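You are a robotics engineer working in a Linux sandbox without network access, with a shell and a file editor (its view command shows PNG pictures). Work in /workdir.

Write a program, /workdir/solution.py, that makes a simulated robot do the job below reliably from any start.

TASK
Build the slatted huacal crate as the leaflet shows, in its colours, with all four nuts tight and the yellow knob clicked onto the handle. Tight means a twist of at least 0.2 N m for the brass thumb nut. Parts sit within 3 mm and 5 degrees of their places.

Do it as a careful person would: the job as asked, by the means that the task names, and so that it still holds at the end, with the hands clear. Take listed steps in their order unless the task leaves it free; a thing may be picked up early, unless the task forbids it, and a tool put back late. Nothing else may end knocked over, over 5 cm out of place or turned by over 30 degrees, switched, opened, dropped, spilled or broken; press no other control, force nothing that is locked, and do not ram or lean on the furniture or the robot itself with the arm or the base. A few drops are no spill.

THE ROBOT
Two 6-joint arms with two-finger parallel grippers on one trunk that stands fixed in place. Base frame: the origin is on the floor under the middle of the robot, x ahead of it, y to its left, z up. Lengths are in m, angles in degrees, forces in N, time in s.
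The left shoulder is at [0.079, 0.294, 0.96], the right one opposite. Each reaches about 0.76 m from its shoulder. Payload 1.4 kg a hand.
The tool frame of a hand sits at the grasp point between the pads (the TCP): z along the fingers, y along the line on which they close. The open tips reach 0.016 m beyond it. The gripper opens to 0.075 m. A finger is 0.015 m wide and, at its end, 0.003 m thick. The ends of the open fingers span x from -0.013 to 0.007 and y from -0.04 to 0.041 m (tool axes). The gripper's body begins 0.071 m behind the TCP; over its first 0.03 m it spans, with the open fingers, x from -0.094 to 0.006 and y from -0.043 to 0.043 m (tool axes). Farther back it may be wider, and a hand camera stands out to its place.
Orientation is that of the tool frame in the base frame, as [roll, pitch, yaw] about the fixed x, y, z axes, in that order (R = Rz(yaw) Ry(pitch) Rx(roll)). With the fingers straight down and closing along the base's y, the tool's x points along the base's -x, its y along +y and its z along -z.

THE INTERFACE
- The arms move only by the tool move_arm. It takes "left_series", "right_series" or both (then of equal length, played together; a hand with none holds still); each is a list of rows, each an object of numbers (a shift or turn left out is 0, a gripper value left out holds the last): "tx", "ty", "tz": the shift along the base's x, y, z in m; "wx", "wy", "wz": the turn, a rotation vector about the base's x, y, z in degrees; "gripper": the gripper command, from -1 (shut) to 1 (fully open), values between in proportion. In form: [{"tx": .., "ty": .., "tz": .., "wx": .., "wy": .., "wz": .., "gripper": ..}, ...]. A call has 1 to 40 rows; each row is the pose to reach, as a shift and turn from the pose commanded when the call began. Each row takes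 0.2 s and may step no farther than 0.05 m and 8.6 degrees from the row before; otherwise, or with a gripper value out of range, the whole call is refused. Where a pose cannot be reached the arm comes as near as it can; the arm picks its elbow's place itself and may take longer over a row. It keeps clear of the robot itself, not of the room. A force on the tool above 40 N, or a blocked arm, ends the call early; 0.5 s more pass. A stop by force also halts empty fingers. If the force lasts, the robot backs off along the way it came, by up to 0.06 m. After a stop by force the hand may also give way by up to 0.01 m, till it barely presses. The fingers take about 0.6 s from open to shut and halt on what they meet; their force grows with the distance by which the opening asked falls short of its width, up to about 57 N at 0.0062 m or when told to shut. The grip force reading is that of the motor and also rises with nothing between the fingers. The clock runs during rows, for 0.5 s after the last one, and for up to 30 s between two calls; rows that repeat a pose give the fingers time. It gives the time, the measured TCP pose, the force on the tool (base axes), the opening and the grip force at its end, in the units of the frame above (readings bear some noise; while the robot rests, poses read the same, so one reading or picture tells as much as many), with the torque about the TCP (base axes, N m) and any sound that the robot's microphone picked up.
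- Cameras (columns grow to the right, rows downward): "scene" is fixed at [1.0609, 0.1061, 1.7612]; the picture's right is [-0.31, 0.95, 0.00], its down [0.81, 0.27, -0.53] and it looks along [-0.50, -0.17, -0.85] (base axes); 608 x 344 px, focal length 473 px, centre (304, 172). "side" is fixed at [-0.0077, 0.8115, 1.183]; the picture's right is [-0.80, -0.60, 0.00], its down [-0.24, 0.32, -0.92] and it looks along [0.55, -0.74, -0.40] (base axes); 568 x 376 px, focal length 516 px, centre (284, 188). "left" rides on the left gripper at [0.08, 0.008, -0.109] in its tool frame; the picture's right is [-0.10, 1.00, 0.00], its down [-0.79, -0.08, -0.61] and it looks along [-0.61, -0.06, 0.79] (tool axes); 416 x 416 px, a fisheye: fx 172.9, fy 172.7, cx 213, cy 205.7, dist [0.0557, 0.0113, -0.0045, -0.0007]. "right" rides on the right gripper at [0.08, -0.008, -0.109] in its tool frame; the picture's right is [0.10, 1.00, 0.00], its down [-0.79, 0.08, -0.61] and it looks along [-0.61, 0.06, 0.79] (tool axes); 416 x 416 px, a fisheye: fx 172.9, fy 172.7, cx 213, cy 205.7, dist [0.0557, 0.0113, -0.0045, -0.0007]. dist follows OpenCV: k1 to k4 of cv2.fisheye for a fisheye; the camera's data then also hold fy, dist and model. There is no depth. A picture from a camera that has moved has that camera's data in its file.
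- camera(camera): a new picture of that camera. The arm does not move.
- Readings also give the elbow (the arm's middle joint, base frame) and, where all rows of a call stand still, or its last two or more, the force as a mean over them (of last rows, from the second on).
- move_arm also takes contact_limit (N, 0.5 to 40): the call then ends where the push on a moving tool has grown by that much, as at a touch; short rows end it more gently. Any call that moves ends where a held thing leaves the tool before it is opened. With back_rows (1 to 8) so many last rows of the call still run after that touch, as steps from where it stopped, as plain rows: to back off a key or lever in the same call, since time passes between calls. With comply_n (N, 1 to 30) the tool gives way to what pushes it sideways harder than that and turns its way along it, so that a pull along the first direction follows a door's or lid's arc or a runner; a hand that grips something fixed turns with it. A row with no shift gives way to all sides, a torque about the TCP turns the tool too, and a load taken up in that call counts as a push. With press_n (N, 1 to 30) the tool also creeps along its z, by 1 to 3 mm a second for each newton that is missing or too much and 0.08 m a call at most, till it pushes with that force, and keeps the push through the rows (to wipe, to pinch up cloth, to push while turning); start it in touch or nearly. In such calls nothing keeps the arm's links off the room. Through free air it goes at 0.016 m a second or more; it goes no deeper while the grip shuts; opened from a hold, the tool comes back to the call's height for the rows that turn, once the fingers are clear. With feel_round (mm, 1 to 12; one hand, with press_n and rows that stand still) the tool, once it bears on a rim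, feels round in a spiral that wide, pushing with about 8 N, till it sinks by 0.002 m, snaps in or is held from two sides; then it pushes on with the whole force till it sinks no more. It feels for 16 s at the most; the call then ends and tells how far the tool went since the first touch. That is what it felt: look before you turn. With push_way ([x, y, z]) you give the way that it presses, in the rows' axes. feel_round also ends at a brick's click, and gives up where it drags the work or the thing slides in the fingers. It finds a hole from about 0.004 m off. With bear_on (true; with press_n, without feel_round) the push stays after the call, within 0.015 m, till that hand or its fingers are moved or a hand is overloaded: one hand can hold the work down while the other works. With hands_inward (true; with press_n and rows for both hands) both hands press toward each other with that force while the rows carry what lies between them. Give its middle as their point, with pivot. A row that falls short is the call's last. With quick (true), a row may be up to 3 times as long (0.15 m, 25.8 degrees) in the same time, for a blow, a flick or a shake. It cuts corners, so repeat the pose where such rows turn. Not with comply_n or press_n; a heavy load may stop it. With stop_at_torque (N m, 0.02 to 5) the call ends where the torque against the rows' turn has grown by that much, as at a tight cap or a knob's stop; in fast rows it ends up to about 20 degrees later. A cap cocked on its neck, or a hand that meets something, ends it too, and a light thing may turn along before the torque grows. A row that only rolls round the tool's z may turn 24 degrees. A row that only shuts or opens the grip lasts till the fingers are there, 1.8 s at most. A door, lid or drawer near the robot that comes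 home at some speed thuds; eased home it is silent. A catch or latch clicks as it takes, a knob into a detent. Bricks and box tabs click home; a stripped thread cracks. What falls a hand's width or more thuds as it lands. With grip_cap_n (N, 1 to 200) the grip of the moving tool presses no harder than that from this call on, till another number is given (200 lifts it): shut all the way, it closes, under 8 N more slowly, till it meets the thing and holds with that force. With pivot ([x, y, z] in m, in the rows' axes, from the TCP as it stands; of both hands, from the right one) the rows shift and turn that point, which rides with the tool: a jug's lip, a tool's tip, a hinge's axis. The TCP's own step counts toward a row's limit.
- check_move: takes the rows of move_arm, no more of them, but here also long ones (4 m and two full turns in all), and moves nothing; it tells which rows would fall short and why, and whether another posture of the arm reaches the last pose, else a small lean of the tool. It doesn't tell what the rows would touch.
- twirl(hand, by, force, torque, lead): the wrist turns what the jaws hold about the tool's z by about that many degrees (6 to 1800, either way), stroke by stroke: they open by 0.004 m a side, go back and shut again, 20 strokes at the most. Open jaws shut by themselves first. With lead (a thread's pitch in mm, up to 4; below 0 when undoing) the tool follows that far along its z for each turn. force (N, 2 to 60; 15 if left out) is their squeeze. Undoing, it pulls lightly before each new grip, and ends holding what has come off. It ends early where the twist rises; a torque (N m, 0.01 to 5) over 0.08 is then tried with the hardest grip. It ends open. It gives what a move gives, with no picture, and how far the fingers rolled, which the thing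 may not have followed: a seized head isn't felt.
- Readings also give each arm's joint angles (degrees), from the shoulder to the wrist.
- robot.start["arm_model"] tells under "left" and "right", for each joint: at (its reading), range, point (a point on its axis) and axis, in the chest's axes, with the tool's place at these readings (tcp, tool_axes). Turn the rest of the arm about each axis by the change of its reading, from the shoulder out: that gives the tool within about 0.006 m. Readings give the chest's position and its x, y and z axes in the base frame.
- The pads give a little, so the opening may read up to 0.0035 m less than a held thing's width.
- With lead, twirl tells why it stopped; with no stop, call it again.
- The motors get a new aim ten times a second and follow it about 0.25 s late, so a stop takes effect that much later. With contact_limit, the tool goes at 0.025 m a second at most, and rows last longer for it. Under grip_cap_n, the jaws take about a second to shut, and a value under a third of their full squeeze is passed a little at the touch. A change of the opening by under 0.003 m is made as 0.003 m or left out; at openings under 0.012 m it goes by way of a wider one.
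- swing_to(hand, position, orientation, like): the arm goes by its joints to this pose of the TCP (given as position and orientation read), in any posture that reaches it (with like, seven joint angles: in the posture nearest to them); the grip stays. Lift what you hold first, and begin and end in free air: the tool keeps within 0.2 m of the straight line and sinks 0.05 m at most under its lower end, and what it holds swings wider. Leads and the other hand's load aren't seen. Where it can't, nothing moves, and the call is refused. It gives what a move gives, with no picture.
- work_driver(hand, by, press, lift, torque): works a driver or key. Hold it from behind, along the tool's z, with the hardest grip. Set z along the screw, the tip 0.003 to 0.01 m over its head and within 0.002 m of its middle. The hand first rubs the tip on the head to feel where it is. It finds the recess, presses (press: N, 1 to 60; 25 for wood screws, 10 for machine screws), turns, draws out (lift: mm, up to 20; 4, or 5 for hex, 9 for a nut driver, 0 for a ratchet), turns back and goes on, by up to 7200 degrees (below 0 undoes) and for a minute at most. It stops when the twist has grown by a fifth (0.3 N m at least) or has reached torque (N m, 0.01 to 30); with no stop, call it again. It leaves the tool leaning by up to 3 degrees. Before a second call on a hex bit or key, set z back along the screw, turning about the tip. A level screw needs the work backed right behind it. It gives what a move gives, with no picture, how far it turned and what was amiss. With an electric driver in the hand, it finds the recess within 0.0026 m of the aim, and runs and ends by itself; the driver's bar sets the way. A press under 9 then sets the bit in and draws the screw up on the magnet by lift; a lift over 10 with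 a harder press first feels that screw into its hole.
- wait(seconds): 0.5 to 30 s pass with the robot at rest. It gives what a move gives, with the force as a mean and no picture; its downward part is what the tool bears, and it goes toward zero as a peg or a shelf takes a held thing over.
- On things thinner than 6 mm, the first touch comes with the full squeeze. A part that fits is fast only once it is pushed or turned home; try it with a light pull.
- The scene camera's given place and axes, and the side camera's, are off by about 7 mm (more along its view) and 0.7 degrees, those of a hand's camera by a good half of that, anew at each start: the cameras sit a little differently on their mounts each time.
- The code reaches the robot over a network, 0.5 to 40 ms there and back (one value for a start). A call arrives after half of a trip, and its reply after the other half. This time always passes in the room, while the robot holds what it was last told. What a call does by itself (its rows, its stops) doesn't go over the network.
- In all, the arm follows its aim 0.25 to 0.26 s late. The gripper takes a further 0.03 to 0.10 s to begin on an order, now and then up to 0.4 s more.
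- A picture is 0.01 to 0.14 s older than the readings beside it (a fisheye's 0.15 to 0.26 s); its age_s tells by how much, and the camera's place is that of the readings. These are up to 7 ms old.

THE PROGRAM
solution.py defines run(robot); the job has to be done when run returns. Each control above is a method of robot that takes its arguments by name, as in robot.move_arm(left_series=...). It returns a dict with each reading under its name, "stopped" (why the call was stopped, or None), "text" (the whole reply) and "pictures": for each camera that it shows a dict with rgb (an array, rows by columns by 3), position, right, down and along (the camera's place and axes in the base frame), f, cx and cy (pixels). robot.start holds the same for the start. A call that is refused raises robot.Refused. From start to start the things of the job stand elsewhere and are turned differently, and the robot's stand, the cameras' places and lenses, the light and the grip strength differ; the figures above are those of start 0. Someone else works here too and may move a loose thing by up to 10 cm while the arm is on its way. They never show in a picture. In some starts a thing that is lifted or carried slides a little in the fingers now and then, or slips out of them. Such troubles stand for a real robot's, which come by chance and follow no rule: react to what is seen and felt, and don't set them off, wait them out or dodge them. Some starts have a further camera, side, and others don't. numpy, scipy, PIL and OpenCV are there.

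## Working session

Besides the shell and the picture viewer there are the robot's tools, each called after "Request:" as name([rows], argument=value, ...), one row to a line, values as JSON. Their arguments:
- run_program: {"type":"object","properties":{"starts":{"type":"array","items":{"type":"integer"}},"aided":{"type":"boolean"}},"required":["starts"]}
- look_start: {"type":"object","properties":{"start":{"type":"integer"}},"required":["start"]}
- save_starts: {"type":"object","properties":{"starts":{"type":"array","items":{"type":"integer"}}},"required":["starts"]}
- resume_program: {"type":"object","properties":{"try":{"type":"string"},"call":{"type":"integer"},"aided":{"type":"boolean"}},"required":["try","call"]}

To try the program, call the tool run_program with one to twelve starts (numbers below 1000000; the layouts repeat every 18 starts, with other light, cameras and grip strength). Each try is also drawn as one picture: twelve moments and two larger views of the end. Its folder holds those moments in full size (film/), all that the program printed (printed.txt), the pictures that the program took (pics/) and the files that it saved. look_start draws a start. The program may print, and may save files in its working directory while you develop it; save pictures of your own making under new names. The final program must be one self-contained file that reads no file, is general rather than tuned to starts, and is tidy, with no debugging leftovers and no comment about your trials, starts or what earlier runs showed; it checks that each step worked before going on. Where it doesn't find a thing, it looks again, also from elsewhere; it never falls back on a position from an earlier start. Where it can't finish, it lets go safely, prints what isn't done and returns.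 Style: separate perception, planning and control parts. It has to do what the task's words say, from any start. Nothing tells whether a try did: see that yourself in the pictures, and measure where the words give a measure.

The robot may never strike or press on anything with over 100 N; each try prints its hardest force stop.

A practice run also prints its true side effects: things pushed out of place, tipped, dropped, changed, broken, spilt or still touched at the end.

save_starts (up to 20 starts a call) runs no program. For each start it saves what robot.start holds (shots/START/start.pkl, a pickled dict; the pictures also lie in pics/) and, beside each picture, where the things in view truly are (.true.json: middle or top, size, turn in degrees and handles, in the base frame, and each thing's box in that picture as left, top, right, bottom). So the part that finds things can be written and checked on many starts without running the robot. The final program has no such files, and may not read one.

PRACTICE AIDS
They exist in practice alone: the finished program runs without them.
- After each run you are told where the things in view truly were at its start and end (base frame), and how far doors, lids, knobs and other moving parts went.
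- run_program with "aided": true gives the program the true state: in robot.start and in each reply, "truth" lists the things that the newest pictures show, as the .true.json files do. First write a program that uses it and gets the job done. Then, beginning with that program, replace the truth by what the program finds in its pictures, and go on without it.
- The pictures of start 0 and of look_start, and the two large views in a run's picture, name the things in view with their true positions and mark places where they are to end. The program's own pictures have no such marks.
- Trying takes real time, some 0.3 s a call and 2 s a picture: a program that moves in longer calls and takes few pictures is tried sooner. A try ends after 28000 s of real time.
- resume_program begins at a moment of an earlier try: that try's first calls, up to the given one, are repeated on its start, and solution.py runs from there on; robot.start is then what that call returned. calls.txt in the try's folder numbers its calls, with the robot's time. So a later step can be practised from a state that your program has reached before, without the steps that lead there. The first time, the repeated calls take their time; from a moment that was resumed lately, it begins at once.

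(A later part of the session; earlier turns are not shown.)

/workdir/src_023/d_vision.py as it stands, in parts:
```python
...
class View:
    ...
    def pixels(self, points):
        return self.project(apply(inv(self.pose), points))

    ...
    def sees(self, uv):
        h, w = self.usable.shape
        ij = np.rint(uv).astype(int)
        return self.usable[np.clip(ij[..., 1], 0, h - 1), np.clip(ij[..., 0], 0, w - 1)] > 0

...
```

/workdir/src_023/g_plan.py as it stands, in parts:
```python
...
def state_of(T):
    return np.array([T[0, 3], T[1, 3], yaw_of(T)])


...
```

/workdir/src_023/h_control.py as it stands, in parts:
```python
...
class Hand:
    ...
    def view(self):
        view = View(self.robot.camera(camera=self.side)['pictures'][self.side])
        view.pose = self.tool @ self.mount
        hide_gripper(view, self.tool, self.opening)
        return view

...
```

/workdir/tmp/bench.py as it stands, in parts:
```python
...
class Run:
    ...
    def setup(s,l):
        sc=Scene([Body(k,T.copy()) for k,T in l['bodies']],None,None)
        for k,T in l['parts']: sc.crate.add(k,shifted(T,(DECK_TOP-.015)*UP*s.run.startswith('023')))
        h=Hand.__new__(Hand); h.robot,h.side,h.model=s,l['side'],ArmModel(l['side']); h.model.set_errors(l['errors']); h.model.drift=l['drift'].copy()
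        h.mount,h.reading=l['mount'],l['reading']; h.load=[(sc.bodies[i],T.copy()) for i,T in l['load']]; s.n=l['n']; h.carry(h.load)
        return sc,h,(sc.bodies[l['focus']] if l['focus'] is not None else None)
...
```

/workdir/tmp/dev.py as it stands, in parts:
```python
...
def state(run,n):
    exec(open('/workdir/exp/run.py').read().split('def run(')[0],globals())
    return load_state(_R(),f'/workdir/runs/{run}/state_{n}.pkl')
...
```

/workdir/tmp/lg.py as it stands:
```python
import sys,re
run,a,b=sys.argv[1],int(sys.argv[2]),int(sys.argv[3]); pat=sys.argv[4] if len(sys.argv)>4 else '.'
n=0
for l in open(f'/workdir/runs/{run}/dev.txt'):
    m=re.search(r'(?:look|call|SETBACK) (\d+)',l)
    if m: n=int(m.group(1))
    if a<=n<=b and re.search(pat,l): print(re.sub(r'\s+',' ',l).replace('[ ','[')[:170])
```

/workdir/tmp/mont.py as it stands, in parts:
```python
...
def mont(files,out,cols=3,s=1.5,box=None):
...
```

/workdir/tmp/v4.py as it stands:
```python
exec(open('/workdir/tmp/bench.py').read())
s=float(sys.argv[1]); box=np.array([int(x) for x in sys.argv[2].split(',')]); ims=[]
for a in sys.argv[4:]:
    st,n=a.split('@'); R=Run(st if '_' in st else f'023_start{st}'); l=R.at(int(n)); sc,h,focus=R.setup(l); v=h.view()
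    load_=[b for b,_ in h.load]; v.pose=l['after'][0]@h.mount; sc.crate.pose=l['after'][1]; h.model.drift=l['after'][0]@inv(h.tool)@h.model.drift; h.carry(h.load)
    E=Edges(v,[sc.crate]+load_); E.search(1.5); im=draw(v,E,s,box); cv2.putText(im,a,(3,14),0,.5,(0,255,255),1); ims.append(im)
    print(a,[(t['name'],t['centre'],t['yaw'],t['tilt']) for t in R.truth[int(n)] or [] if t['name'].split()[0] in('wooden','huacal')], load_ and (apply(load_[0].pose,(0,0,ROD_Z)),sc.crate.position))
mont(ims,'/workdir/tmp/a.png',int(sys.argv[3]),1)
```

```bash
cd /workdir; cat src/g_plan.py
```

```text
# --------------------------------------------------------------------------------------
# Planning: room for the hand
# --------------------------------------------------------------------------------------

JOINT_MARGIN = math.radians(5)
CLEARANCES = ((0.002, 0.0), (0.006, 0.004), (0.014, 0.012))
SHOULDER_BAR = ((0.0, -0.46), (0.168, 0.46), 0.87)
HOVER = 0.045


class Setback(Exception):
    """A step didn't go as planned. Looking again and planning anew may mend it."""


def spread(a, b, spacing):
    a, b = np.asarray(a, float), np.asarray(b, float)
    return np.linspace(a, b, 1 + math.ceil(norm(b - a) / spacing))


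@functools.lru_cache(None)
def hand_points(opening):
    """Points on the underside of the hand, and which of the clearances each one needs."""
    finger = np.array([(7, 23, -60), (7, 11, -26), (7, 6.3, -14), (7, 2.8, 6), (7, 1, 14), (4.5, 0.5, 16), (-5, 0.5, 16),
                       (-14, 2.8, 6), (-31, 6.3, -14), (-41, 11, -26), (-56, 19, -44), (-94, 23, -56)]) / 1000
    outer = np.vstack([spread(a, b, 0.005) for a, b in zip(finger, finger[1:])])
    points = fingers(np.vstack([spread(p * (1, 0, 1), p, 0.007) for p in outer]), opening)
    for y in np.linspace(-0.045, 0.045, 10):
        points += [spread((-0.094, y, -0.06), (0.008, y, -0.06), 0.009), spread((0.008, y, -0.06), (0.008, y, -0.087), 0.009)]
    for a in np.linspace(-1.6, 1.6, 9):
        x, y = 0.029 * math.cos(a) - 0.044, 0.029 * math.sin(a)
        points.append(spread((x, y, -0.09), (x, y, -0.2), 0.01))
    for y in (-0.008, 0.008):
        points.append(spread((-0.015, 0, -0.107), (0.075, y, -0.107), 0.007))
        points.append(np.mgrid[-1:2, -1:2, -1:2].reshape(3, -1).T * 0.011 @ rot_y(-0.66).T + (0.086, y, -0.117))
    points = np.vstack(points)
    return points, (points[:, 2] < -0.012).astype(int)


def outline_points(shape):
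    """Points along all edges of a shape and under its cylinders."""
    below = [spread(c - half * axis, c + half * axis, 0.006) - r * UP * (1 - abs(axis[2])) for c, axis, r, half, *_ in shape.cylinders]
    return np.vstack([shape.edges[::2, :3], *below])


class Room:
    """Heights of all that stands on the table, widened by each of the clearances."""

    def __init__(self, scene, without=(), more=()):
        heights = height_map([b for b in scene.bodies if b not in without] + list(more))
        heights[scene.clutter] = np.maximum(heights[scene.clutter], 0.2)
        rows, columns = cells(SHOULDER_BAR[:2])
        heights[slice(*rows), slice(*columns)] = SHOULDER_BAR[2] - TABLE_Z
        self.heights = np.array([cv2.dilate(heights, disc(aside)) + TABLE_Z + above for aside, above in CLEARANCES])

    def clear(self, poses, points, levels):
        p = np.einsum('...ij,nj->...ni', poses[..., :3, :3], points, optimize=True) + poses[..., None, :3, 3]
        return (p[..., 2] >= self.heights[(np.minimum(levels, len(CLEARANCES) - 1), *cells(p))]).all(-1)

    def fits_hand(self, poses, opening, roomier=0):
        points, levels = hand_points(round(opening, 3))
        return self.clear(poses, points, levels + roomier)


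def backed(poses, distance):
    """Tool poses drawn back, between straight up and along the fingers."""
    poses = np.array(poses)
    poses[..., :3, 3] += distance * unit(UP - poses[..., :3, 2])
    return poses


def reach_costs(model, poses):
    """Zero for poses well within the arm's range, infinite for those outside it."""
    margin = model.margin(poses)
    return np.where(margin > JOINT_MARGIN, np.maximum(0, 1 - margin / 0.4), np.inf)


def raised(model, T, height):
    """The nearest pose within reach that is at least this high and turned the same way."""
    outward = rot_z(model.bearing(T[:3, 3]))[:, 0]
    for shift in sorted(np.arange(-0.16, 0.1, 0.02), key=abs):
        candidate = shifted(T, outward * shift + UP * max(0.0, height - T[2, 3]))
        if model.margin(candidate) > JOINT_MARGIN / 2:
            return candidate
    return None


def plan_route(hand, room, goal, opening):
    """The corners of the lowest way to the goal that keeps the hand and its load clear."""
    model, start = hand.model, hand.tool
    if model.margin(goal) < 0:
        raise Setback('a pose is out of reach')
    load = [apply(hold, outline_points(body.shape)) for body, hold in hand.load]

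    def blocked(A, B, roomier):
        path = model.swing(A, B, 0.008)
        clear = room.fits_hand(path, opening, roomier)
        for points in load:
            clear &= room.clear(path, points, min(roomier, 1) * 2)
        return np.sum(~clear)

    options = []
    for height in np.arange(0.79, 1.04, 0.02):
        up, down = raised(model, start, height), raised(model, goal, height)
        if up is not None and down is not None and not blocked(up, down, 2):
            options.append((blocked(start, up, 0) + blocked(down, goal, 0), len(options), [up, down, goal]))
            if options[-1][0] == 0:
                break
    if not options:
        raise Setback('there is no free way')
    return min(options)[2]


# --------------------------------------------------------------------------------------
# Planning: grasps
# --------------------------------------------------------------------------------------

TIP_CORNERS = np.array([(0.007, 0, 0.014), (0.0045, 0, 0.016), (-0.005, 0, 0.016)])
PAD = np.array([0.0, 0.0, 0.010])
LEANS = (0, 10, 18, 25, 32, 39, 45)


class Grasps:
    """Ways to hold one kind of part: tool poses in its frame, its width there, and a cost for each."""

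    def __init__(self, rows):
        self.poses, self.widths, self.costs = (np.array(column) for column in zip(*rows))

    @staticmethod
    def at(x, low, heading, lean):
        """The pads meet the part at x, and the fingertips end this high over its underside."""
        T = hand_pose((0, 0, 0), heading, lean)
        return shifted(T, (x, 0, 0) - apply(T, PAD) * (1, 1, 0) + UP * (low - apply(T, TIP_CORNERS)[:, 2].min()))


def bar_grasps(half, extra_cost=0.0):
    offsets = np.r_[-half - 0.003, np.arange(0.062 - half, -half + 0.008, -0.014), np.arange(0.076 - half, 0.02, 0.014)]
    return [(Grasps.at(end * s, 0.002, 90 - 90 * end, lean), SLAT_W, extra_cost + 8 * abs(s) + abs(lean - 20) / 100)
            for end in (1, -1) for s in offsets for lean in LEANS]


def round_grasps(width, low, leans):
    return [(Grasps.at(0, low, heading, lean), width, abs(lean) / 100) for heading in range(0, 360, 15) for lean in leans]


def kit_grasps():
    grasps = {kind: bar_grasps(POST_X) for kind in ('red', 'white', 'green')}
    grasps['short'] = bar_grasps(POST_Y)
    grasps['blue'] = [(Grasps.at(0, LUG_TOP - 0.026, heading, lean), LUG_W if heading % 180 else LUG_T, abs(lean - 15) / 100)
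                      for heading in (0, 90, 180, 270) for lean in LEANS]
    grasps['nut'] = round_grasps(2 * NUT_R, 0.002, LEANS)
    grasps['knob'] = round_grasps(2 * KNOB_R, 0.0045, (-38, -30, -22) + LEANS)
    grasps['rest'] = [(Grasps.at(x * (REST_L - REST_BLOCK) / 2, 0.003, heading, lean), REST_W, abs(lean - 15) / 100)
                      for x in (1, -1) for heading in (0, 180) for lean in LEANS]
    grasps['rod'] = [(Grasps.at((HEAD_L - ROD_L) / 2 - 0.002, ROD_Z - 0.008, 0, lean), 2 * HEAD_R, abs(lean - 39) / 100) for lean in LEANS]
    return {kind: Grasps(rows) for kind, rows in grasps.items()}


GRASPS = kit_grasps()
PLAY_NARROW, PLAY_WIDE = 0.009, 0.016


def grasp_costs(model, room, poses, widths):
    """What it costs to bring the open fingers to each of these tool poses; infinite where they can't get there."""
    costs = np.maximum(reach_costs(model, poses), reach_costs(model, backed(poses, HOVER)))
    for width in set(widths):
        chosen = np.flatnonzero(np.isfinite(costs) & (widths == width))
        way = np.array([backed(poses[chosen], d) for d in (0, 0.015, 0.03, HOVER)])
        costs[chosen[~room.fits_hand(way, width + PLAY_NARROW).all(0)]] = np.inf
        costs[chosen] += 0.5 * ~room.fits_hand(way[0], width + PLAY_WIDE) + 0.3 * ~room.fits_hand(way[1], width + PLAY_WIDE, 1)
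    return costs


def pick_costs(hand, scene, body):
    grasps = GRASPS[body.kind]
    riders = scene.of_kind('rod') if body.kind == 'rest' else []
    costs = grasp_costs(hand.model, Room(scene, [body] + riders), body.pose @ grasps.poses, grasps.widths)
    return costs + grasps.costs + 5 * max(0.0, hand.model.distance(body.position) - 0.5)


def lowest_release(model, room, seat, grasp, width):
    """How far above its seat a slat held like this has to be let go, and the cost of the way there."""
    top = TABLE_Z + POST_TOP - seat[2, 3]
    lifts = np.r_[np.arange(0, top, 0.003), top + 0.012, top + 0.025]
    poses = np.array([shifted(seat @ grasp, UP * lift) for lift in lifts])
    cost = reach_costs(model, poses[[0, -1]]).max()
    if not np.isfinite(cost):
        return 0.0, cost
    blocked = np.flatnonzero(~room.fits_hand(poses, width + PLAY_NARROW))
    drop = lifts[blocked[-1]] + 0.003 if len(blocked) else 0.0
    return drop, cost + 40 * drop if drop < min(0.035, top - 0.02) or not len(blocked) else np.inf


NUT_GRIP = Grasps.at(0, 0.004, 0, 18)
NUT_SEATS = [pose(post + UP * (POST_TOP - THREAD)) for post in POSTS]
STARTED_NUTS = [shifted(seat, NUT_TRAVEL * UP) for seat in NUT_SEATS]


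def plan_stroke(model, crate, seat, grasp):
    """Places of a nut, 4 degrees apart, in the longest clockwise turn that the arm can make with this grasp."""
    middle = model.bearing(apply(crate.pose, seat[:3, 3])) - yaw_of(crate.pose)
    places = np.array([seat @ pose(rotation=rot_z(middle + a)) for a in np.radians(np.arange(120, -121, -4))])
    margins = [model.margin(pose(lift * UP) @ crate.pose @ places @ grasp) for lift in (0, THREAD + 0.012)]
    reached = np.minimum(*margins) > 0.8 * JOINT_MARGIN
    runs = [list(run) for good, run in itertools.groupby(range(len(places)), reached.__getitem__) if good]
    return places[max(runs, key=len, default=[])]


EYE_HEIGHT, LUG_FACE = DECK_TOP + (len(LAYERS) - 1) * SLAT_H + EYE_Z, POST_X + LUG_T / 2
ROD_SEATS = [turn @ pose((ROD_L / 2 - HEAD_L - LUG_FACE, 0, EYE_HEIGHT - ROD_Z)) for turn in (np.eye(4), HALF_TURN)]
KNOB_SEAT = inv(ROD_SEATS[0]) @ pose((LUG_FACE, 0, EYE_HEIGHT), [(0, 0, 1), (0, -1, 0), (1, 0, 0)])
SPIGOT = ROD_L - HEAD_L - 2 * LUG_FACE
LUG_GRIPS = [place @ turn @ Grasps.at(0, LUG_TOP - 0.02, 90, lean)
             for place in slat_places(len(LAYERS) - 1) for turn in (np.eye(4), HALF_TURN) for lean in (18, 25, 32)]


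def sliding_cost(model, seat, kind, hold, length):
    """What it costs to bring a part to its seat along its axis from this far away."""
    back = leads(kind)[1][:, 2]
    return reach_costs(model, np.array([seat @ pose(gap * back) @ inv(hold) for gap in np.linspace(0, length, 5)])).max()


def round_hold(grasp):
    """The pose of a round part in the tool's frame, turned about its own axis to face as the hand does."""
    return inv(grasp) @ pose(rotation=rot_z(math.atan2(-grasp[0, 1], grasp[1, 1])))


def plan_lug_grasp(hand, scene):
    """A tool pose, in the crate's frame, that takes the nearer lug from outside."""
    poses = scene.crate.pose @ np.array(LUG_GRIPS)
    costs = np.maximum(reach_costs(hand.model, poses), reach_costs(hand.model, backed(poses, HOVER)))
    costs += [10 * hand.model.distance(T[:3, 3]) + T[2, 0] for T in backed(poses, HOVER)]
    if not np.isfinite(costs.min()):
        raise Setback('the crate is out of reach')
    return LUG_GRIPS[costs.argmin()]


# --------------------------------------------------------------------------------------
# Planning: places to put things down
# --------------------------------------------------------------------------------------

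def free_spots(scene, body, without, reserved):
    """Poses on the table at which the body would lie clear of everything and outside the reserved area."""
    taken = (height_map([b for b in scene.bodies if b not in without]) > 0) | scene.clutter | reserved
    taken = cv2.dilate(taken.astype(np.uint8), disc(0.02)) | cv2.dilate((~scene.table).astype(np.uint8), disc(0.014))
    footprint = np.vstack([apply(inv(body.pose) @ b.pose, outline_points(b.shape)) for b in without])
    footprint = np.unique(np.round(footprint * (1, 1, 0) / 0.004), axis=0) * 0.004
    x, y = np.mgrid[0.22:0.64:0.02, -0.64:0.65:0.02].reshape(2, -1)
    centres = np.column_stack([x, y, np.full(len(x), TABLE_Z)])
    centres = centres[taken[cells(centres)] == 0]
    spots = []
    for yaw in np.arange(24) * math.pi / 12:
        R = rot_z(yaw)
        spots += [pose(p, R) for p in centres[~taken[cells(centres[:, None] + footprint @ R.T)].any(1)]]
    return np.array(spots).reshape(-1, 4, 4)


def plan_relay(scene, hands, body, wanted, reserved, ledges=()):
    """A hand, a grasp and a spot, so that afterwards one of the wanted (hand, tool pose, width) can take the body.

    Where there is no such spot, one that is nearer to a hand that is wanted."""
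    grasps = GRASPS[body.kind]
    moved = [body] + (scene.of_kind('rod') if body.kind == 'rest' else [])
    room = Room(scene, moved)
    spots = np.concatenate([free_spots(scene, body, moved, reserved), np.reshape(ledges, (-1, 4, 4))])
    if not len(spots):
        return None
    homes = np.array([hand.model.chain.base[:2] + (0.34, 0) for hand in {hand for hand, _, _ in wanted}])
    away = norm(spots[:, None, :2, 3] - homes, axis=2).min(1)
    onward = np.array([reach_costs(hand.model, spots @ T) for hand, T, _ in wanted])
    must_leave = reserved[cells(apply(body.pose, body.shape.edges[:, :3]))].any()
    progress = must_leave | (away < norm(body.position[:2] - homes, axis=1).min() - 0.04)
    worth = np.minimum(onward.min(0), np.where(progress, 5, np.inf)) + 3 * away + norm(spots[:, :2, 3] - body.position[:2], axis=1)
    options = []
    for hand in hands:
        costs = pick_costs(hand, scene, body)
        for g in np.argsort(costs)[:8]:
            total = costs[g] + worth + reach_costs(hand.model, spots @ grasps.poses[g])
            options += [(total[s], hand, g, s) for s in np.argsort(total)[:150] if np.isfinite(total[s])]
    for _, hand, g, s in sorted(options, key=lambda option: option[0]):
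        takers = [(hand, grasps.poses[g], grasps.widths[g])] + ([wanted[onward[:, s].argmin()]] if np.isfinite(onward[:, s].min()) else [])
        if all(np.isfinite(grasp_costs(h.model, room, (spots[s] @ T)[None], np.array([w]))[0]) for h, T, w in takers):
            return hand, g, spots[s]
    return None


def plan_crate_move(scene, hands, reserved):
    """A hand, its grasp on the handle and a pose, along the handle, at which the crate is out of the reserved area."""
    crate, options = scene.crate, []
    taken = cv2.dilate((height_map(scene.loose) > 0).astype(np.uint8), disc(0.01)) > 0
    taken |= scene.clutter | ~scene.table
    for way in (1, -1):
        for shift in np.arange(0.02, 0.4, 0.01):
            goal = crate.pose @ pose((way * shift, 0, 0))
            under = cells(apply(goal, DECK_OUTLINE))
            if taken[under].any():
                break
            if not reserved[under].any():
                for hand, heading, lean in itertools.product(hands, (0, 180), (0, 10, 18)):
                    grasp = Grasps.at(0, EYE_HEIGHT - 0.009, heading, lean)
                    poses = np.array([crate.pose @ grasp, goal @ grasp])
                    options.append((5 * shift + reach_costs(hand.model, np.r_[poses, backed(poses, HOVER)]).max(), hand, grasp, goal))
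                break
    cost, *move = min(options, key=lambda option: option[0], default=[np.inf])
    if not np.isfinite(cost):
        raise Setback('the crate cannot be moved aside')
    return move


# --------------------------------------------------------------------------------------
# Planning: dragging things over the table
# --------------------------------------------------------------------------------------

POST_GRIP_Z = 0.078


def dragged(states, handles, shifts, gyration, steps=8):
    """States (x, y, yaw) that a thing passes when a point of it is pulled straight and it turns freely about that point."""
    x, y, yaw = np.moveaxis(np.asarray(states, float), -1, 0)
    r = (handles[..., 0] + 1j * handles[..., 1]) * np.exp(1j * yaw)
    point, step = x + 1j * y + r, (shifts[..., 0] + 1j * shifts[..., 1]) / steps
    path = []
    for _ in range(steps):
        turn = (r.conjugate() * step).imag / (gyration ** 2 + np.abs(r) ** 2)
        point, r, yaw = point + step, r * np.exp(1j * turn), yaw + turn
        path.append(np.stack([(point - r).real, (point - r).imag, yaw], -1))
    return np.stack(path, -2)


def state_of(T):
    return np.array([T[0, 3], T[1, 3], yaw_of(T)])


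def pose_of(state):
    return pose((state[0], state[1], TABLE_Z), rot_z(state[2]))


def rim(half_length, half_width):
    corners = [(half_length, half_width, 0), (-half_length, half_width, 0), (-half_length, -half_width, 0), (half_length, -half_width, 0)]
    return np.vstack([spread(a, b, 0.018) for a, b in zip(corners, corners[1:] + corners[:1])])


DECK_OUTLINE = rim(POST_X + DECK_RIM, POST_Y + DECK_RIM)


def station_miss(states, station):
    """How far the floor is from its station, in units of what is allowed."""
    return np.maximum(norm(states[..., :2] - station[:2], axis=-1) / 0.012,
                      np.abs(wrap(states[..., 2] - station[2], math.pi)) / 0.09)


def plan_floor_strokes(scene, hands, station):
    """Series of pulls at the posts that bring the floor to its station, best first: (post, shift, states passed) each."""
    in_the_way = cv2.dilate((height_map(scene.loose) > 0).astype(np.float32), disc(0.004))
    in_the_way += 30 * (scene.clutter | ~scene.table)
    bases = np.array([hand.model.chain.base[:2] for hand in hands])
    post, angle, length = (a.ravel() for a in np.meshgrid(range(4), np.arange(24) * math.pi / 12, (0.012, 0.025, 0.04, 0.06, 0.09, 0.12, 0.16)))
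    shifts = length[:, None] * np.column_stack([np.cos(angle), np.sin(angle)])
    beam, done = [(0.0, state_of(scene.crate.pose), [])], []
    for _ in range(6):
        options = []
        for spent, state, strokes in beam:
            paths = dragged(state, POSTS[post], shifts, 0.1)
            start = placed(state, POSTS)[post]
            reach = np.maximum(*(norm(p[:, None] - bases, axis=2) for p in (start, start + shifts))).min(1)
            cost = spent + 1 + 3 * length + 30 * np.maximum(reach - 0.53, 0) + np.where(reach > 0.58, np.inf, 0)
            cost += 0.1 * in_the_way[cells(placed(paths[:, 1::2], DECK_OUTLINE))].sum((1, 2))
            ends = paths[:, -1]
            left = 25 * norm(ends[:, :2] - station[:2], axis=1) + 2.5 * np.abs(wrap(ends[:, 2] - station[2], math.pi))
            options += [(cost[k] + left[k], cost[k], ends[k], strokes + [(post[k], shifts[k], paths[k])]) for k in np.argsort(cost + left)[:40]]
        options.sort(key=lambda option: option[0])
        done += [o for o in options if station_miss(o[2], station) < 0.7]
        distinct = {tuple(np.round(o[2] / (0.015, 0.015, 0.12))): o for o in options[::-1] if station_miss(o[2], station) >= 0.7}
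        beam = [o[1:] for o in sorted(distinct.values(), key=lambda option: option[0])[:25]]
    return [o[3] for o in sorted(done, key=lambda option: option[0]) + options if np.isfinite(o[0])]


def plan_post_pull(scene, hands, post, shift, states):
    """A hand and its tool pose at the post, from where it can make this pull."""
    point = apply(scene.crate.pose, POSTS[post] + UP * POST_GRIP_Z)
    without_post = cv2.circle(np.ones(MAP_SIZE, np.uint8), tuple(int(c) for c in cells(point)[::-1]), 12, 0, -1) == 0
    rooms = [Room(scene), Room(scene, [scene.crate], [Body('floor', pose_of(states[-1]))])]
    rooms[0].heights[:, without_post] = TABLE_Z + DECK_TOP
    rooms[1].heights[:, np.roll(without_post, np.rint(shift / MAP_CELL).astype(int), (0, 1))] = TABLE_Z + DECK_TOP
    options = []
    for hand in hands:
        bearing = math.degrees(hand.model.bearing(point + np.r_[shift, 0] / 2))
        turns = [(turn, lean) for turn in (0, 20, -20, 40, -40, 60, -60) for lean in (15, 25, 35)]
        poses = np.array([hand_pose(point, bearing + turn, lean) for turn, lean in turns])
        costs = np.array([abs(turn) / 200 + abs(lean - 25) / 100 for turn, lean in turns]) + hand.model.distance(point)
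        for room, moved in zip(rooms, (poses, poses + pose(np.r_[shift, 0]) - np.eye(4))):
            costs += grasp_costs(hand.model, room, moved, np.full(len(poses), 0.02))
        options.append((costs.min(), hand, poses[costs.argmin()]))
    cost, hand, T = min(options, key=lambda option: option[0])
    return (hand, T) if np.isfinite(cost) else None


def plan_finger_drag(scene, hands, body):
    """A hand, its tool pose with the shut fingertips in a hole of a far slat, and a pull that brings the slat nearer."""
    room = Room(scene, [body])
    half = body.shape.holes[0][0][0]
    outline = rim(half + SLAT_END, SLAT_W / 2)
    options = []
    for hand, end in itertools.product(hands, (half, -half)):
        point = apply(body.pose, (end, 0, SLAT_H))
        bearing = hand.model.bearing(point)
        for lean, roll, turn in itertools.product((25, 35, 45, 52, 60), (0, 60, -60, 90, -90), (0, 20, -20)):
            R = hand_pose(point, math.degrees(bearing) + turn, lean)[:3, :3] @ rot_z(math.radians(roll))
            corners = TIP_CORNERS @ R.T
            T = pose(point - corners[corners[:, 2].argmin()], R)
            cost = float(reach_costs(hand.model, T)) + lean / 100 + abs(roll) / 200 + abs(turn) / 100
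            if np.isfinite(cost) and room.fits_hand(np.array([shifted(T, -0.004 * UP), backed(T, 0.02), backed(T, HOVER)]), 0.0).all():
                options.append((cost + 3 * hand.model.distance(point), hand, end, T))
    if not options:
        return None
    _, hand, end, T = min(options, key=lambda option: option[0])
    angle, length = (a.ravel() for a in np.meshgrid(hand.model.bearing(T[:3, 3]) + np.radians(np.arange(110, 251, 10)), np.arange(0.04, 0.17, 0.02)))
    shifts = length[:, None] * np.column_stack([np.cos(angle), np.sin(angle)])
    paths = dragged(state_of(body.pose), np.array([end, 0]), shifts, half / 2)
    crowding = (room.heights[2][cells(placed(paths, outline))] > TABLE_Z + 0.02).mean(2)
    grasps = GRASPS[body.kind]
    costs = 3 * length + 3 * crowding.mean(1) + 10 * crowding[:, -1]
    for k, shift in enumerate(shifts):
        way = line(T, shifted(T, np.r_[shift, 0]), 0.01, 1)
        poses = pose_of(paths[k, -1]) @ grasps.poses
        if room.fits_hand(way, 0.0).all() and np.isfinite(reach_costs(hand.model, way).max()):
            costs[k] += min(3 + 10 * hand.model.distance(way[-1, :3, 3]), (grasps.costs + grasp_costs(hand.model, room, poses, grasps.widths)).min())
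        else:
            costs[k] = np.inf
    k = costs.argmin()
    return (hand, T, np.r_[shifts[k], 0], paths[k, -1]) if np.isfinite(costs[k]) else None
```

```bash
cd /workdir; sed -n '836,905p' runs/023_start5/dev.txt | sed 's/  */ /g' | cut -c1-110 | grep -v "load\|look" | head -42; python tmp/v4.py 3.5 110,90,320,290 2 5@1528 5@1610 5@1625 5@1629
```

```text
 seen [ 0.7 -0.1 -12. ]
 press 0.0 [-0.3 3.6 1.5] [-1.1 -4.8 2.7] None None
 press 4.9 [-1.2 9.3 3.2] [-1.3 -8. 4.1] None None
 press 6.4 [-3.2 11.9 5.6] [ -0.8 -10.6 8.1] None None
 press 7.7 [-4.2 16. 6.1] [ -1.6 -12.1 7.8] None None
 press 9.4 [-4. 18.8 7.2] [ -1.6 -13.2 9.6] None None
 press 12.8 [-4.1 23.5 8.6] [ -2.7 -15.6 10.9] None None
 press 14.0 [-4.7 27.9 9. ] [ -3.5 -17.7 12.8] None None
 press 15.5 [-4.6 31.1 10.8] [ -2.4 -21.6 15.5] None None
 press 17.3 [-0.3 2.3 0. ] [ 1.4 -1.2 0.2] stopped in row 3 (left hand): the force on the tool passed its limi
 eased 3.3 [-0.2 0.5 0.2] [-0.5 -3.7 3.4]
SETBACK 1640 the knob did not click
== step 40 call 1643 cpu 109 t 2458.5
put left knob [0.36 0.2 0.74] 15.0
== step 41 call 1653 cpu 111 t 2476.1
pick left knob [0.364 0.2 0.74 ] grasp 0.0 30.0 True t 2476.1
 at [-0. 0.5 -0.2]
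 width 0.0228 0.0236
knob left t 2488.0
 head 0.0228
 over [-0.2 -2.5 22.3]
 over [0.1 1.2 4.4]
 over [ 0.1 -0.2 -0.4]
 peck [0. 0.] [ -0.4 0.2 -10.9] [ 1.6 0.6 -0.1]
 seen [-0.5 0.3 -9.9]
 press 0.0 [0.2 4.2 0.9] [-1.7 -5.5 3.3] None None
 press 1.3 [-0.6 7.3 3.2] [-2.1 -7.7 6.1] None None
 press 2.6 [-2.9 12.7 6.1] [-1.4 -9.9 6.8] None None
 press 4.0 [-2.9 16.3 7.3] [ -1.7 -12.3 9.5] None None
 press 5.3 [-3.6 18.4 8.4] [ -2.9 -13.5 9.5] None None
 press 6.9 [-4.3 20.2 7.9] [ -3.3 -16.2 12.2] None None
 press 10.1 [-5.6 24.9 11.6] [ -3.6 -17.7 11.9] None None
 press 11.7 [-4.7 27. 10.9] [ -2.5 -20.1 12.8] None None
 press 13.3 [-4.1 31.2 12.2] [ -4.7 -22.7 15.8] None None
 press 14.9 [-3.7 34.1 13. ] [ -2.6 -23.8 18. ] None None
 eased -3.1 [ 0.9 0. -0.8] [-0.2 -0.2 2.4]
SETBACK 1699 the knob did not click
== step 42 call 1702 cpu 115 t 2538.2
knob left t 2536.0
 head 0.0228
 over [ 2.4 -8.2 19.5]
 over [-0.7 0.5 5. ]
5@1528 [('huacal floor', [0.369, 0.032, 0.803], -88.0, 0), ('wooden handle rod', [0.368, 0.024, 0.889], -178.0, 90)] []
5@1610 [('huacal floor', [0.368, 0.032, 0.803], -88.0, 0), ('wooden handle rod', [0.368, 0.024, 0.889], -178.0, 90)] []
5@1625 [('huacal floor', [0.368, 0.033, 0.803], -89.0, 0), ('wooden handle rod', [0.369, 0.025, 0.889], -179.0, 90)] (array([0.359, 0.171, 0.889]), array([0.363, 0.034, 0.74 ]))Traceback (most recent call last):
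  File "/workdir/tmp/v4.py", line 4, in <module>
    st,n=a.split('@'); R=Run(st if '_' in st else f'023_start{st}'); l=R.at(int(n)); sc,h,focus=R.setup(l); v=h.view()
                                                                       ~~~~^^^^^^^^
  File "<string>", line 13, in at
StopIteration
```

```bash
cd /workdir; python tmp/lg.py 023_start10 985 1040 'pick|put|SETB|gone|found|step|nut|lift'; echo; python tmp/lg.py 023_start13 0 1100 'missing|pick .* nut|put .* nut|SETB|gone|found|^nut'; echo; python tmp/lg.py 023_start12 1195 1240 'pick|put|SETB|gone|found|step|^nut|lift|turned|run down'; python tmp/lg.py 023_start2 1296 1312 ; cat > tmp/ls.py <<'E'
exec(open('/workdir/tmp/dev.py').read())
job=state(sys.argv[1],int(sys.argv[2])); print(state_of(job.scene.crate.pose),[(b.kind,state_of(b.pose)) for b in job.scene.loose], job.rest_home is not None and state_of(job.rest_home))
E
ls runs/023_start10/state_10* runs/023_start13/state_10*; python tmp/ls.py 023_start10 1035;  python tmp/ls.py 023_start13 1046
```

```text
 lift 0.00014999029762463698 
== step 26 call 1034 cpu 57 t 1617.1 
SETBACK 1034 no nut part is within reach 
== step 27 call 1035 cpu 58 t 1619.5 
SETBACK 1035 no nut part is within reach 
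== step 28 call 1036 cpu 59 t 1621.8 
SETBACK 1036 no nut part is within reach 
== step 29 call 1037 cpu 60 t 1624.1 
SETBACK 1037 no nut part is within reach 
== step 30 call 1037 cpu 61 t 1624.1 
SETBACK 1037 no nut part is within reach 
== step 31 call 1037 cpu 62 t 1624.1 
SETBACK 1037 no nut part is within reach 
== step 32 call 1037 cpu 63 t 1624.1 
SETBACK 1037 no nut part is within reach 
== step 33 call 1037 cpu 63 t 1624.1 
SETBACK 1037 no nut part is within reach 
== step 34 call 1037 cpu 64 t 1624.1 
SETBACK 1037 no nut part is within reach 

missing [] station [0.37 0.035 1.5708] 
pick left nut [0.318 -0.019 0.74 ] grasp 0.0 0.0 True t 17.3 
put left nut [0.38 0.32 0.74] -60.0 
pick left nut [0.322 0.165 0.74 ] grasp 0.0 0.0 True t 127.5 
 refound red [0.5068 0.2802 0.74 ] [array([0.4257, 0.2762, 0.74 ])] 
put left nut [0.34 0.28 0.74] -15.0 
SETBACK 225 the red part is not where it was 
 refound green [0.4088 0.2255 0.74 ] [array([0.4085, 0.2417, 0.74 ])] 
 gone nut [0.3459 0.2819 0.74 ] 
 found nut [0.4551 0.2164 0.74 ] 
 gone nut [0.4555 0.2162 0.74 ] 
 found nut [0.4595 0.2281 0.74 ] 
pick left nut [0.381 0.32 0.74 ] grasp 0.0 18.0 True t 775.2 
 refound nut [0.4595 0.2277 0.74 ] [array([0.4627, 0.2117, 0.74 ])] 
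nut left [-0.095 0.062 0.113] 53 t 932.4 
pick left nut [0.386 0.456 0.74 ] grasp 0.0 18.0 True t 978.8 
nut left [0.095 0.062 0.113] 52 t 1145.5 
pick left nut [0.433 0.327 0.74 ] grasp 0.0 18.0 True t 1345.9 
 gone nut [0.4614 0.2096 0.74 ] 
nut left [0.095 -0.062 0.113] 52 t 1360.0 
SETBACK 1046 there is no nut part to be had 
SETBACK 1090 there is no nut part to be had 

 turned [-3.3 1.1 9.1] [2.3 -2.7 2.6] [-0.03 0.06 0.03] 
SETBACK 1228 a pose is out of reach 
== step 34 call 1228 cpu 74 t 1847.4 
run down right [-0.095 -0.062 0.113] 
== step 30 call 1299 cpu 81 t 1993.6 
pick right nut [0.615 -0.028 0.74 ] grasp 0.0 39.0 True t 1759.7 
 look 1302 [0. 0. 0.] 0.0 flo0/0 *nut37/53 
SETBACK 1302 the nut part is not where it was 
== step 31 call 1303 cpu 81 t 2002.1 
pick right nut [0.624 -0.019 0.74 ] grasp 0.0 39.0 True t 2002.1 
 look 1305 [0. 0. 0.] 0.0 flo0/0 *nut32/53 
 look 1308 [0. 0. 0.] 0.0 flo0/0 *nut27/51 
 at [-0.2 0.6 -0.9] 
 width 0.024 0.026 
nut right [0.095 0.062 0.113] 40 t 2014.4 
runs/023_start10/state_1034.pkl
runs/023_start10/state_1035.pkl
runs/023_start10/state_1036.pkl
runs/023_start10/state_1037.pkl
runs/023_start10/state_106.pkl
runs/023_start13/state_1003.pkl
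runs/023_start13/state_1047.pkl
runs/023_start13/state_1091.pkl
[0.37  0.035 1.537] [('rod', array([ 0.484, -0.34 , -0.514])), ('rest', array([ 0.483, -0.34 , -0.516])), ('knob', array([ 0.433, -0.443,  0.016])), ('nut', array([0.248, 0.135, 0.011]))] [0.322 0.105 1.637]Traceback (most recent call last):
  File "/workdir/tmp/ls.py", line 2, in <module>
    job=state(sys.argv[1],int(sys.argv[2])); print(state_of(job.scene.crate.pose),[(b.kind,state_of(b.pose)) for b in job.scene.loose], job.rest_home is not None and state_of(job.rest_home))
  File "<string>", line 50, in state
  File "<string>", line 12, in load_state
FileNotFoundError: [Errno 2] No such file or directory: '/workdir/runs/023_start13/state_1046.pkl'
```

View /workdir/runs/023_start13/film.png

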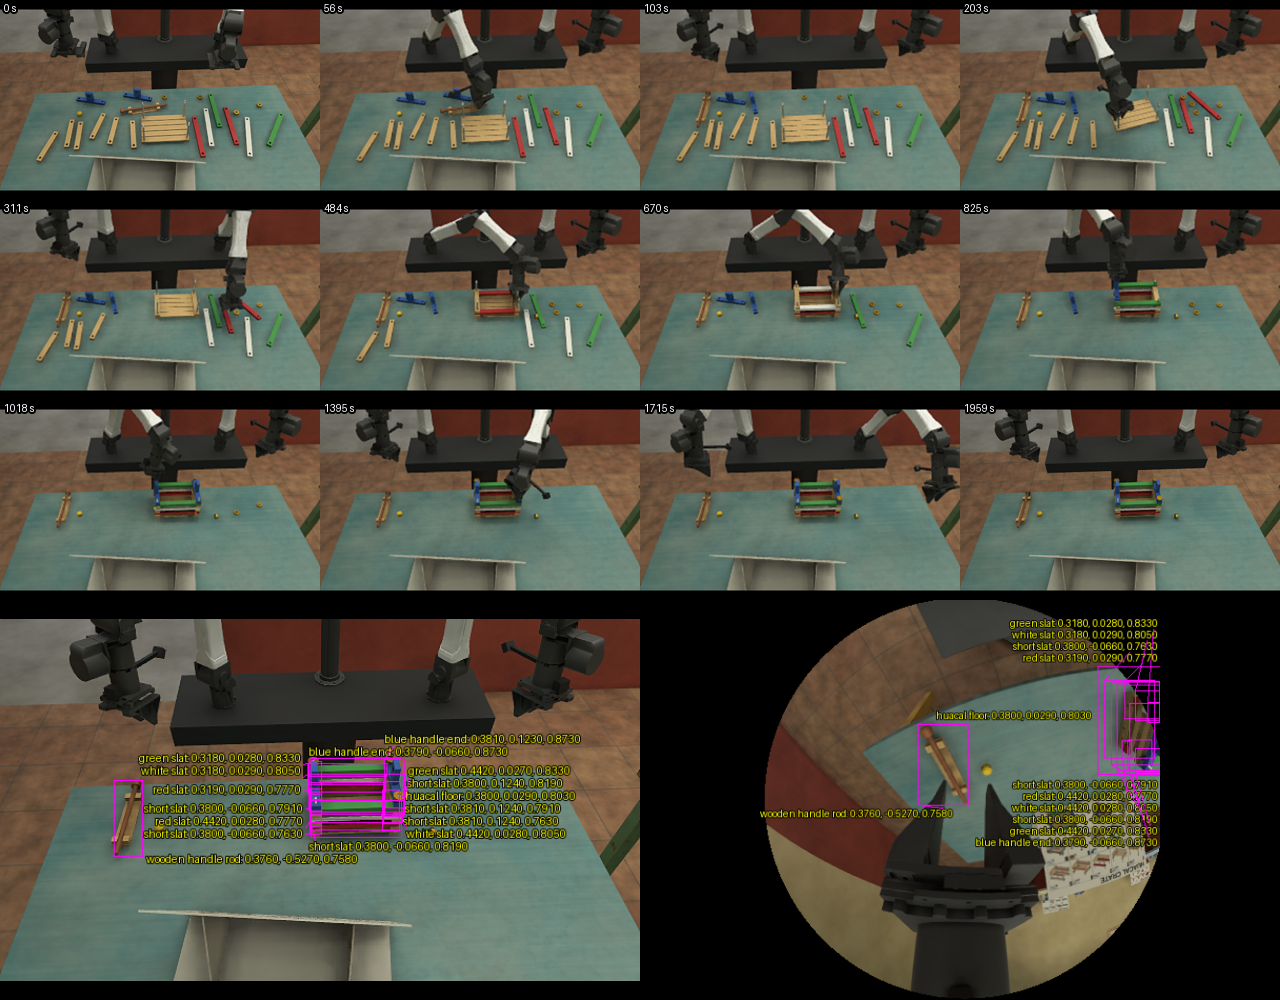

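```bash
cd /workdir; python tmp/lg.py 023_start13 120 1046 'pick|put|SETB|gone|found|drag|pull' | cut -c1-100 | sed -n 1,60p | grep -v -E "short|blue"; cat > tmp/v5.py <<'E'
exec(open('/workdir/tmp/bench.py').read())
R=Run(sys.argv[1]); p=np.array([float(x) for x in sys.argv[2].split(',')]+[.747]); a,b=int(sys.argv[3]),int(sys.argv[4]); half=float(sys.argv[5]); ims=[]; last=-99
for l in R.looks:
    if not a<=l['n']<=b or l['n']-last<int(sys.argv[6]): continue
    sc,h,f=R.setup(l); T=l['after'][0]@h.mount
    if norm(T[:3,3]-p)>.33: continue
    v=h.view(); v.pose=T; uv=v.pixels(p[None])[0]
    if not v.sees(uv[None])[0]: continue
    r=173*half/norm(T[:3,3]-p); im=cv2.getRectSubPix(np.clip(v.rgb[...,::-1],0,255).astype(np.uint8),(int(2*r),int(2*r)),tuple(map(float,uv)))
    im=cv2.resize(im,(200,200),interpolation=cv2.INTER_CUBIC); cv2.putText(im,str(l['n']),(3,14),0,.5,(0,255,255),1); ims.append(im); last=l['n']
ims=[ims[i] for i in np.unique(np.linspace(0,len(ims)-1,24).astype(int))]
mont(ims,'/workdir/tmp/a.png',6,1)
E
python tmp/v5.py 023_start13 0.45,0.23 150 1090 0.07 5
```

```text
pull left [0.453 0.062 0.818] [-0.1159 0.0311 0. ] from [0.5173 -0.0313 1.597 ] to [0.427 0.024 1.90
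pull right [0.518 -0.059 0.818] [-0.09 0. 0. ] from [0.4327 0.0163 1.8389] to [0.3724 0.0402 1.5008]
pick left red [0.428 0.275 0.74 ] grasp -0.005 18.0 True t 195.4 
SETBACK 225 the red part is not where it was 
pick left red [0.442 0.275 0.74 ] grasp -0.005 18.0 True t 307.0 
pick left red [0.381 0.381 0.74 ] grasp -0.005 18.0 True t 348.9 
 refound green [0.4088 0.2255 0.74 ] [array([0.4085, 0.2417, 0.74 ])] 
 gone nut [0.3459 0.2819 0.74 ] 
pick left white [0.516 0.176 0.74 ] grasp -0.005 18.0 True t 405.2 
pick left white [0.571 0.348 0.74 ] grasp 0.005 18.0 True t 541.6 
 found nut [0.4551 0.2164 0.74 ] 
 gone nut [0.4555 0.2162 0.74 ] 
pick left green [0.411 0.241 0.74 ] grasp -0.005 18.0 True t 586.1 
pick left green [0.536 0.49 0.74 ] grasp 0.005 18.0 True t 717.2 
 found nut [0.4595 0.2281 0.74 ] 
pick left nut [0.381 0.32 0.74 ] grasp 0.0 18.0 True t 775.2 
 refound nut [0.4595 0.2277 0.74 ] [array([0.4627, 0.2117, 0.74 ])] 
pick left nut [0.386 0.456 0.74 ] grasp 0.0 18.0 True t 978.8 
pick left nut [0.433 0.327 0.74 ] grasp 0.0 18.0 True t 1345.9 
 gone nut [0.4614 0.2096 0.74 ] 
SETBACK 1046 there is no nut part to be had 
```

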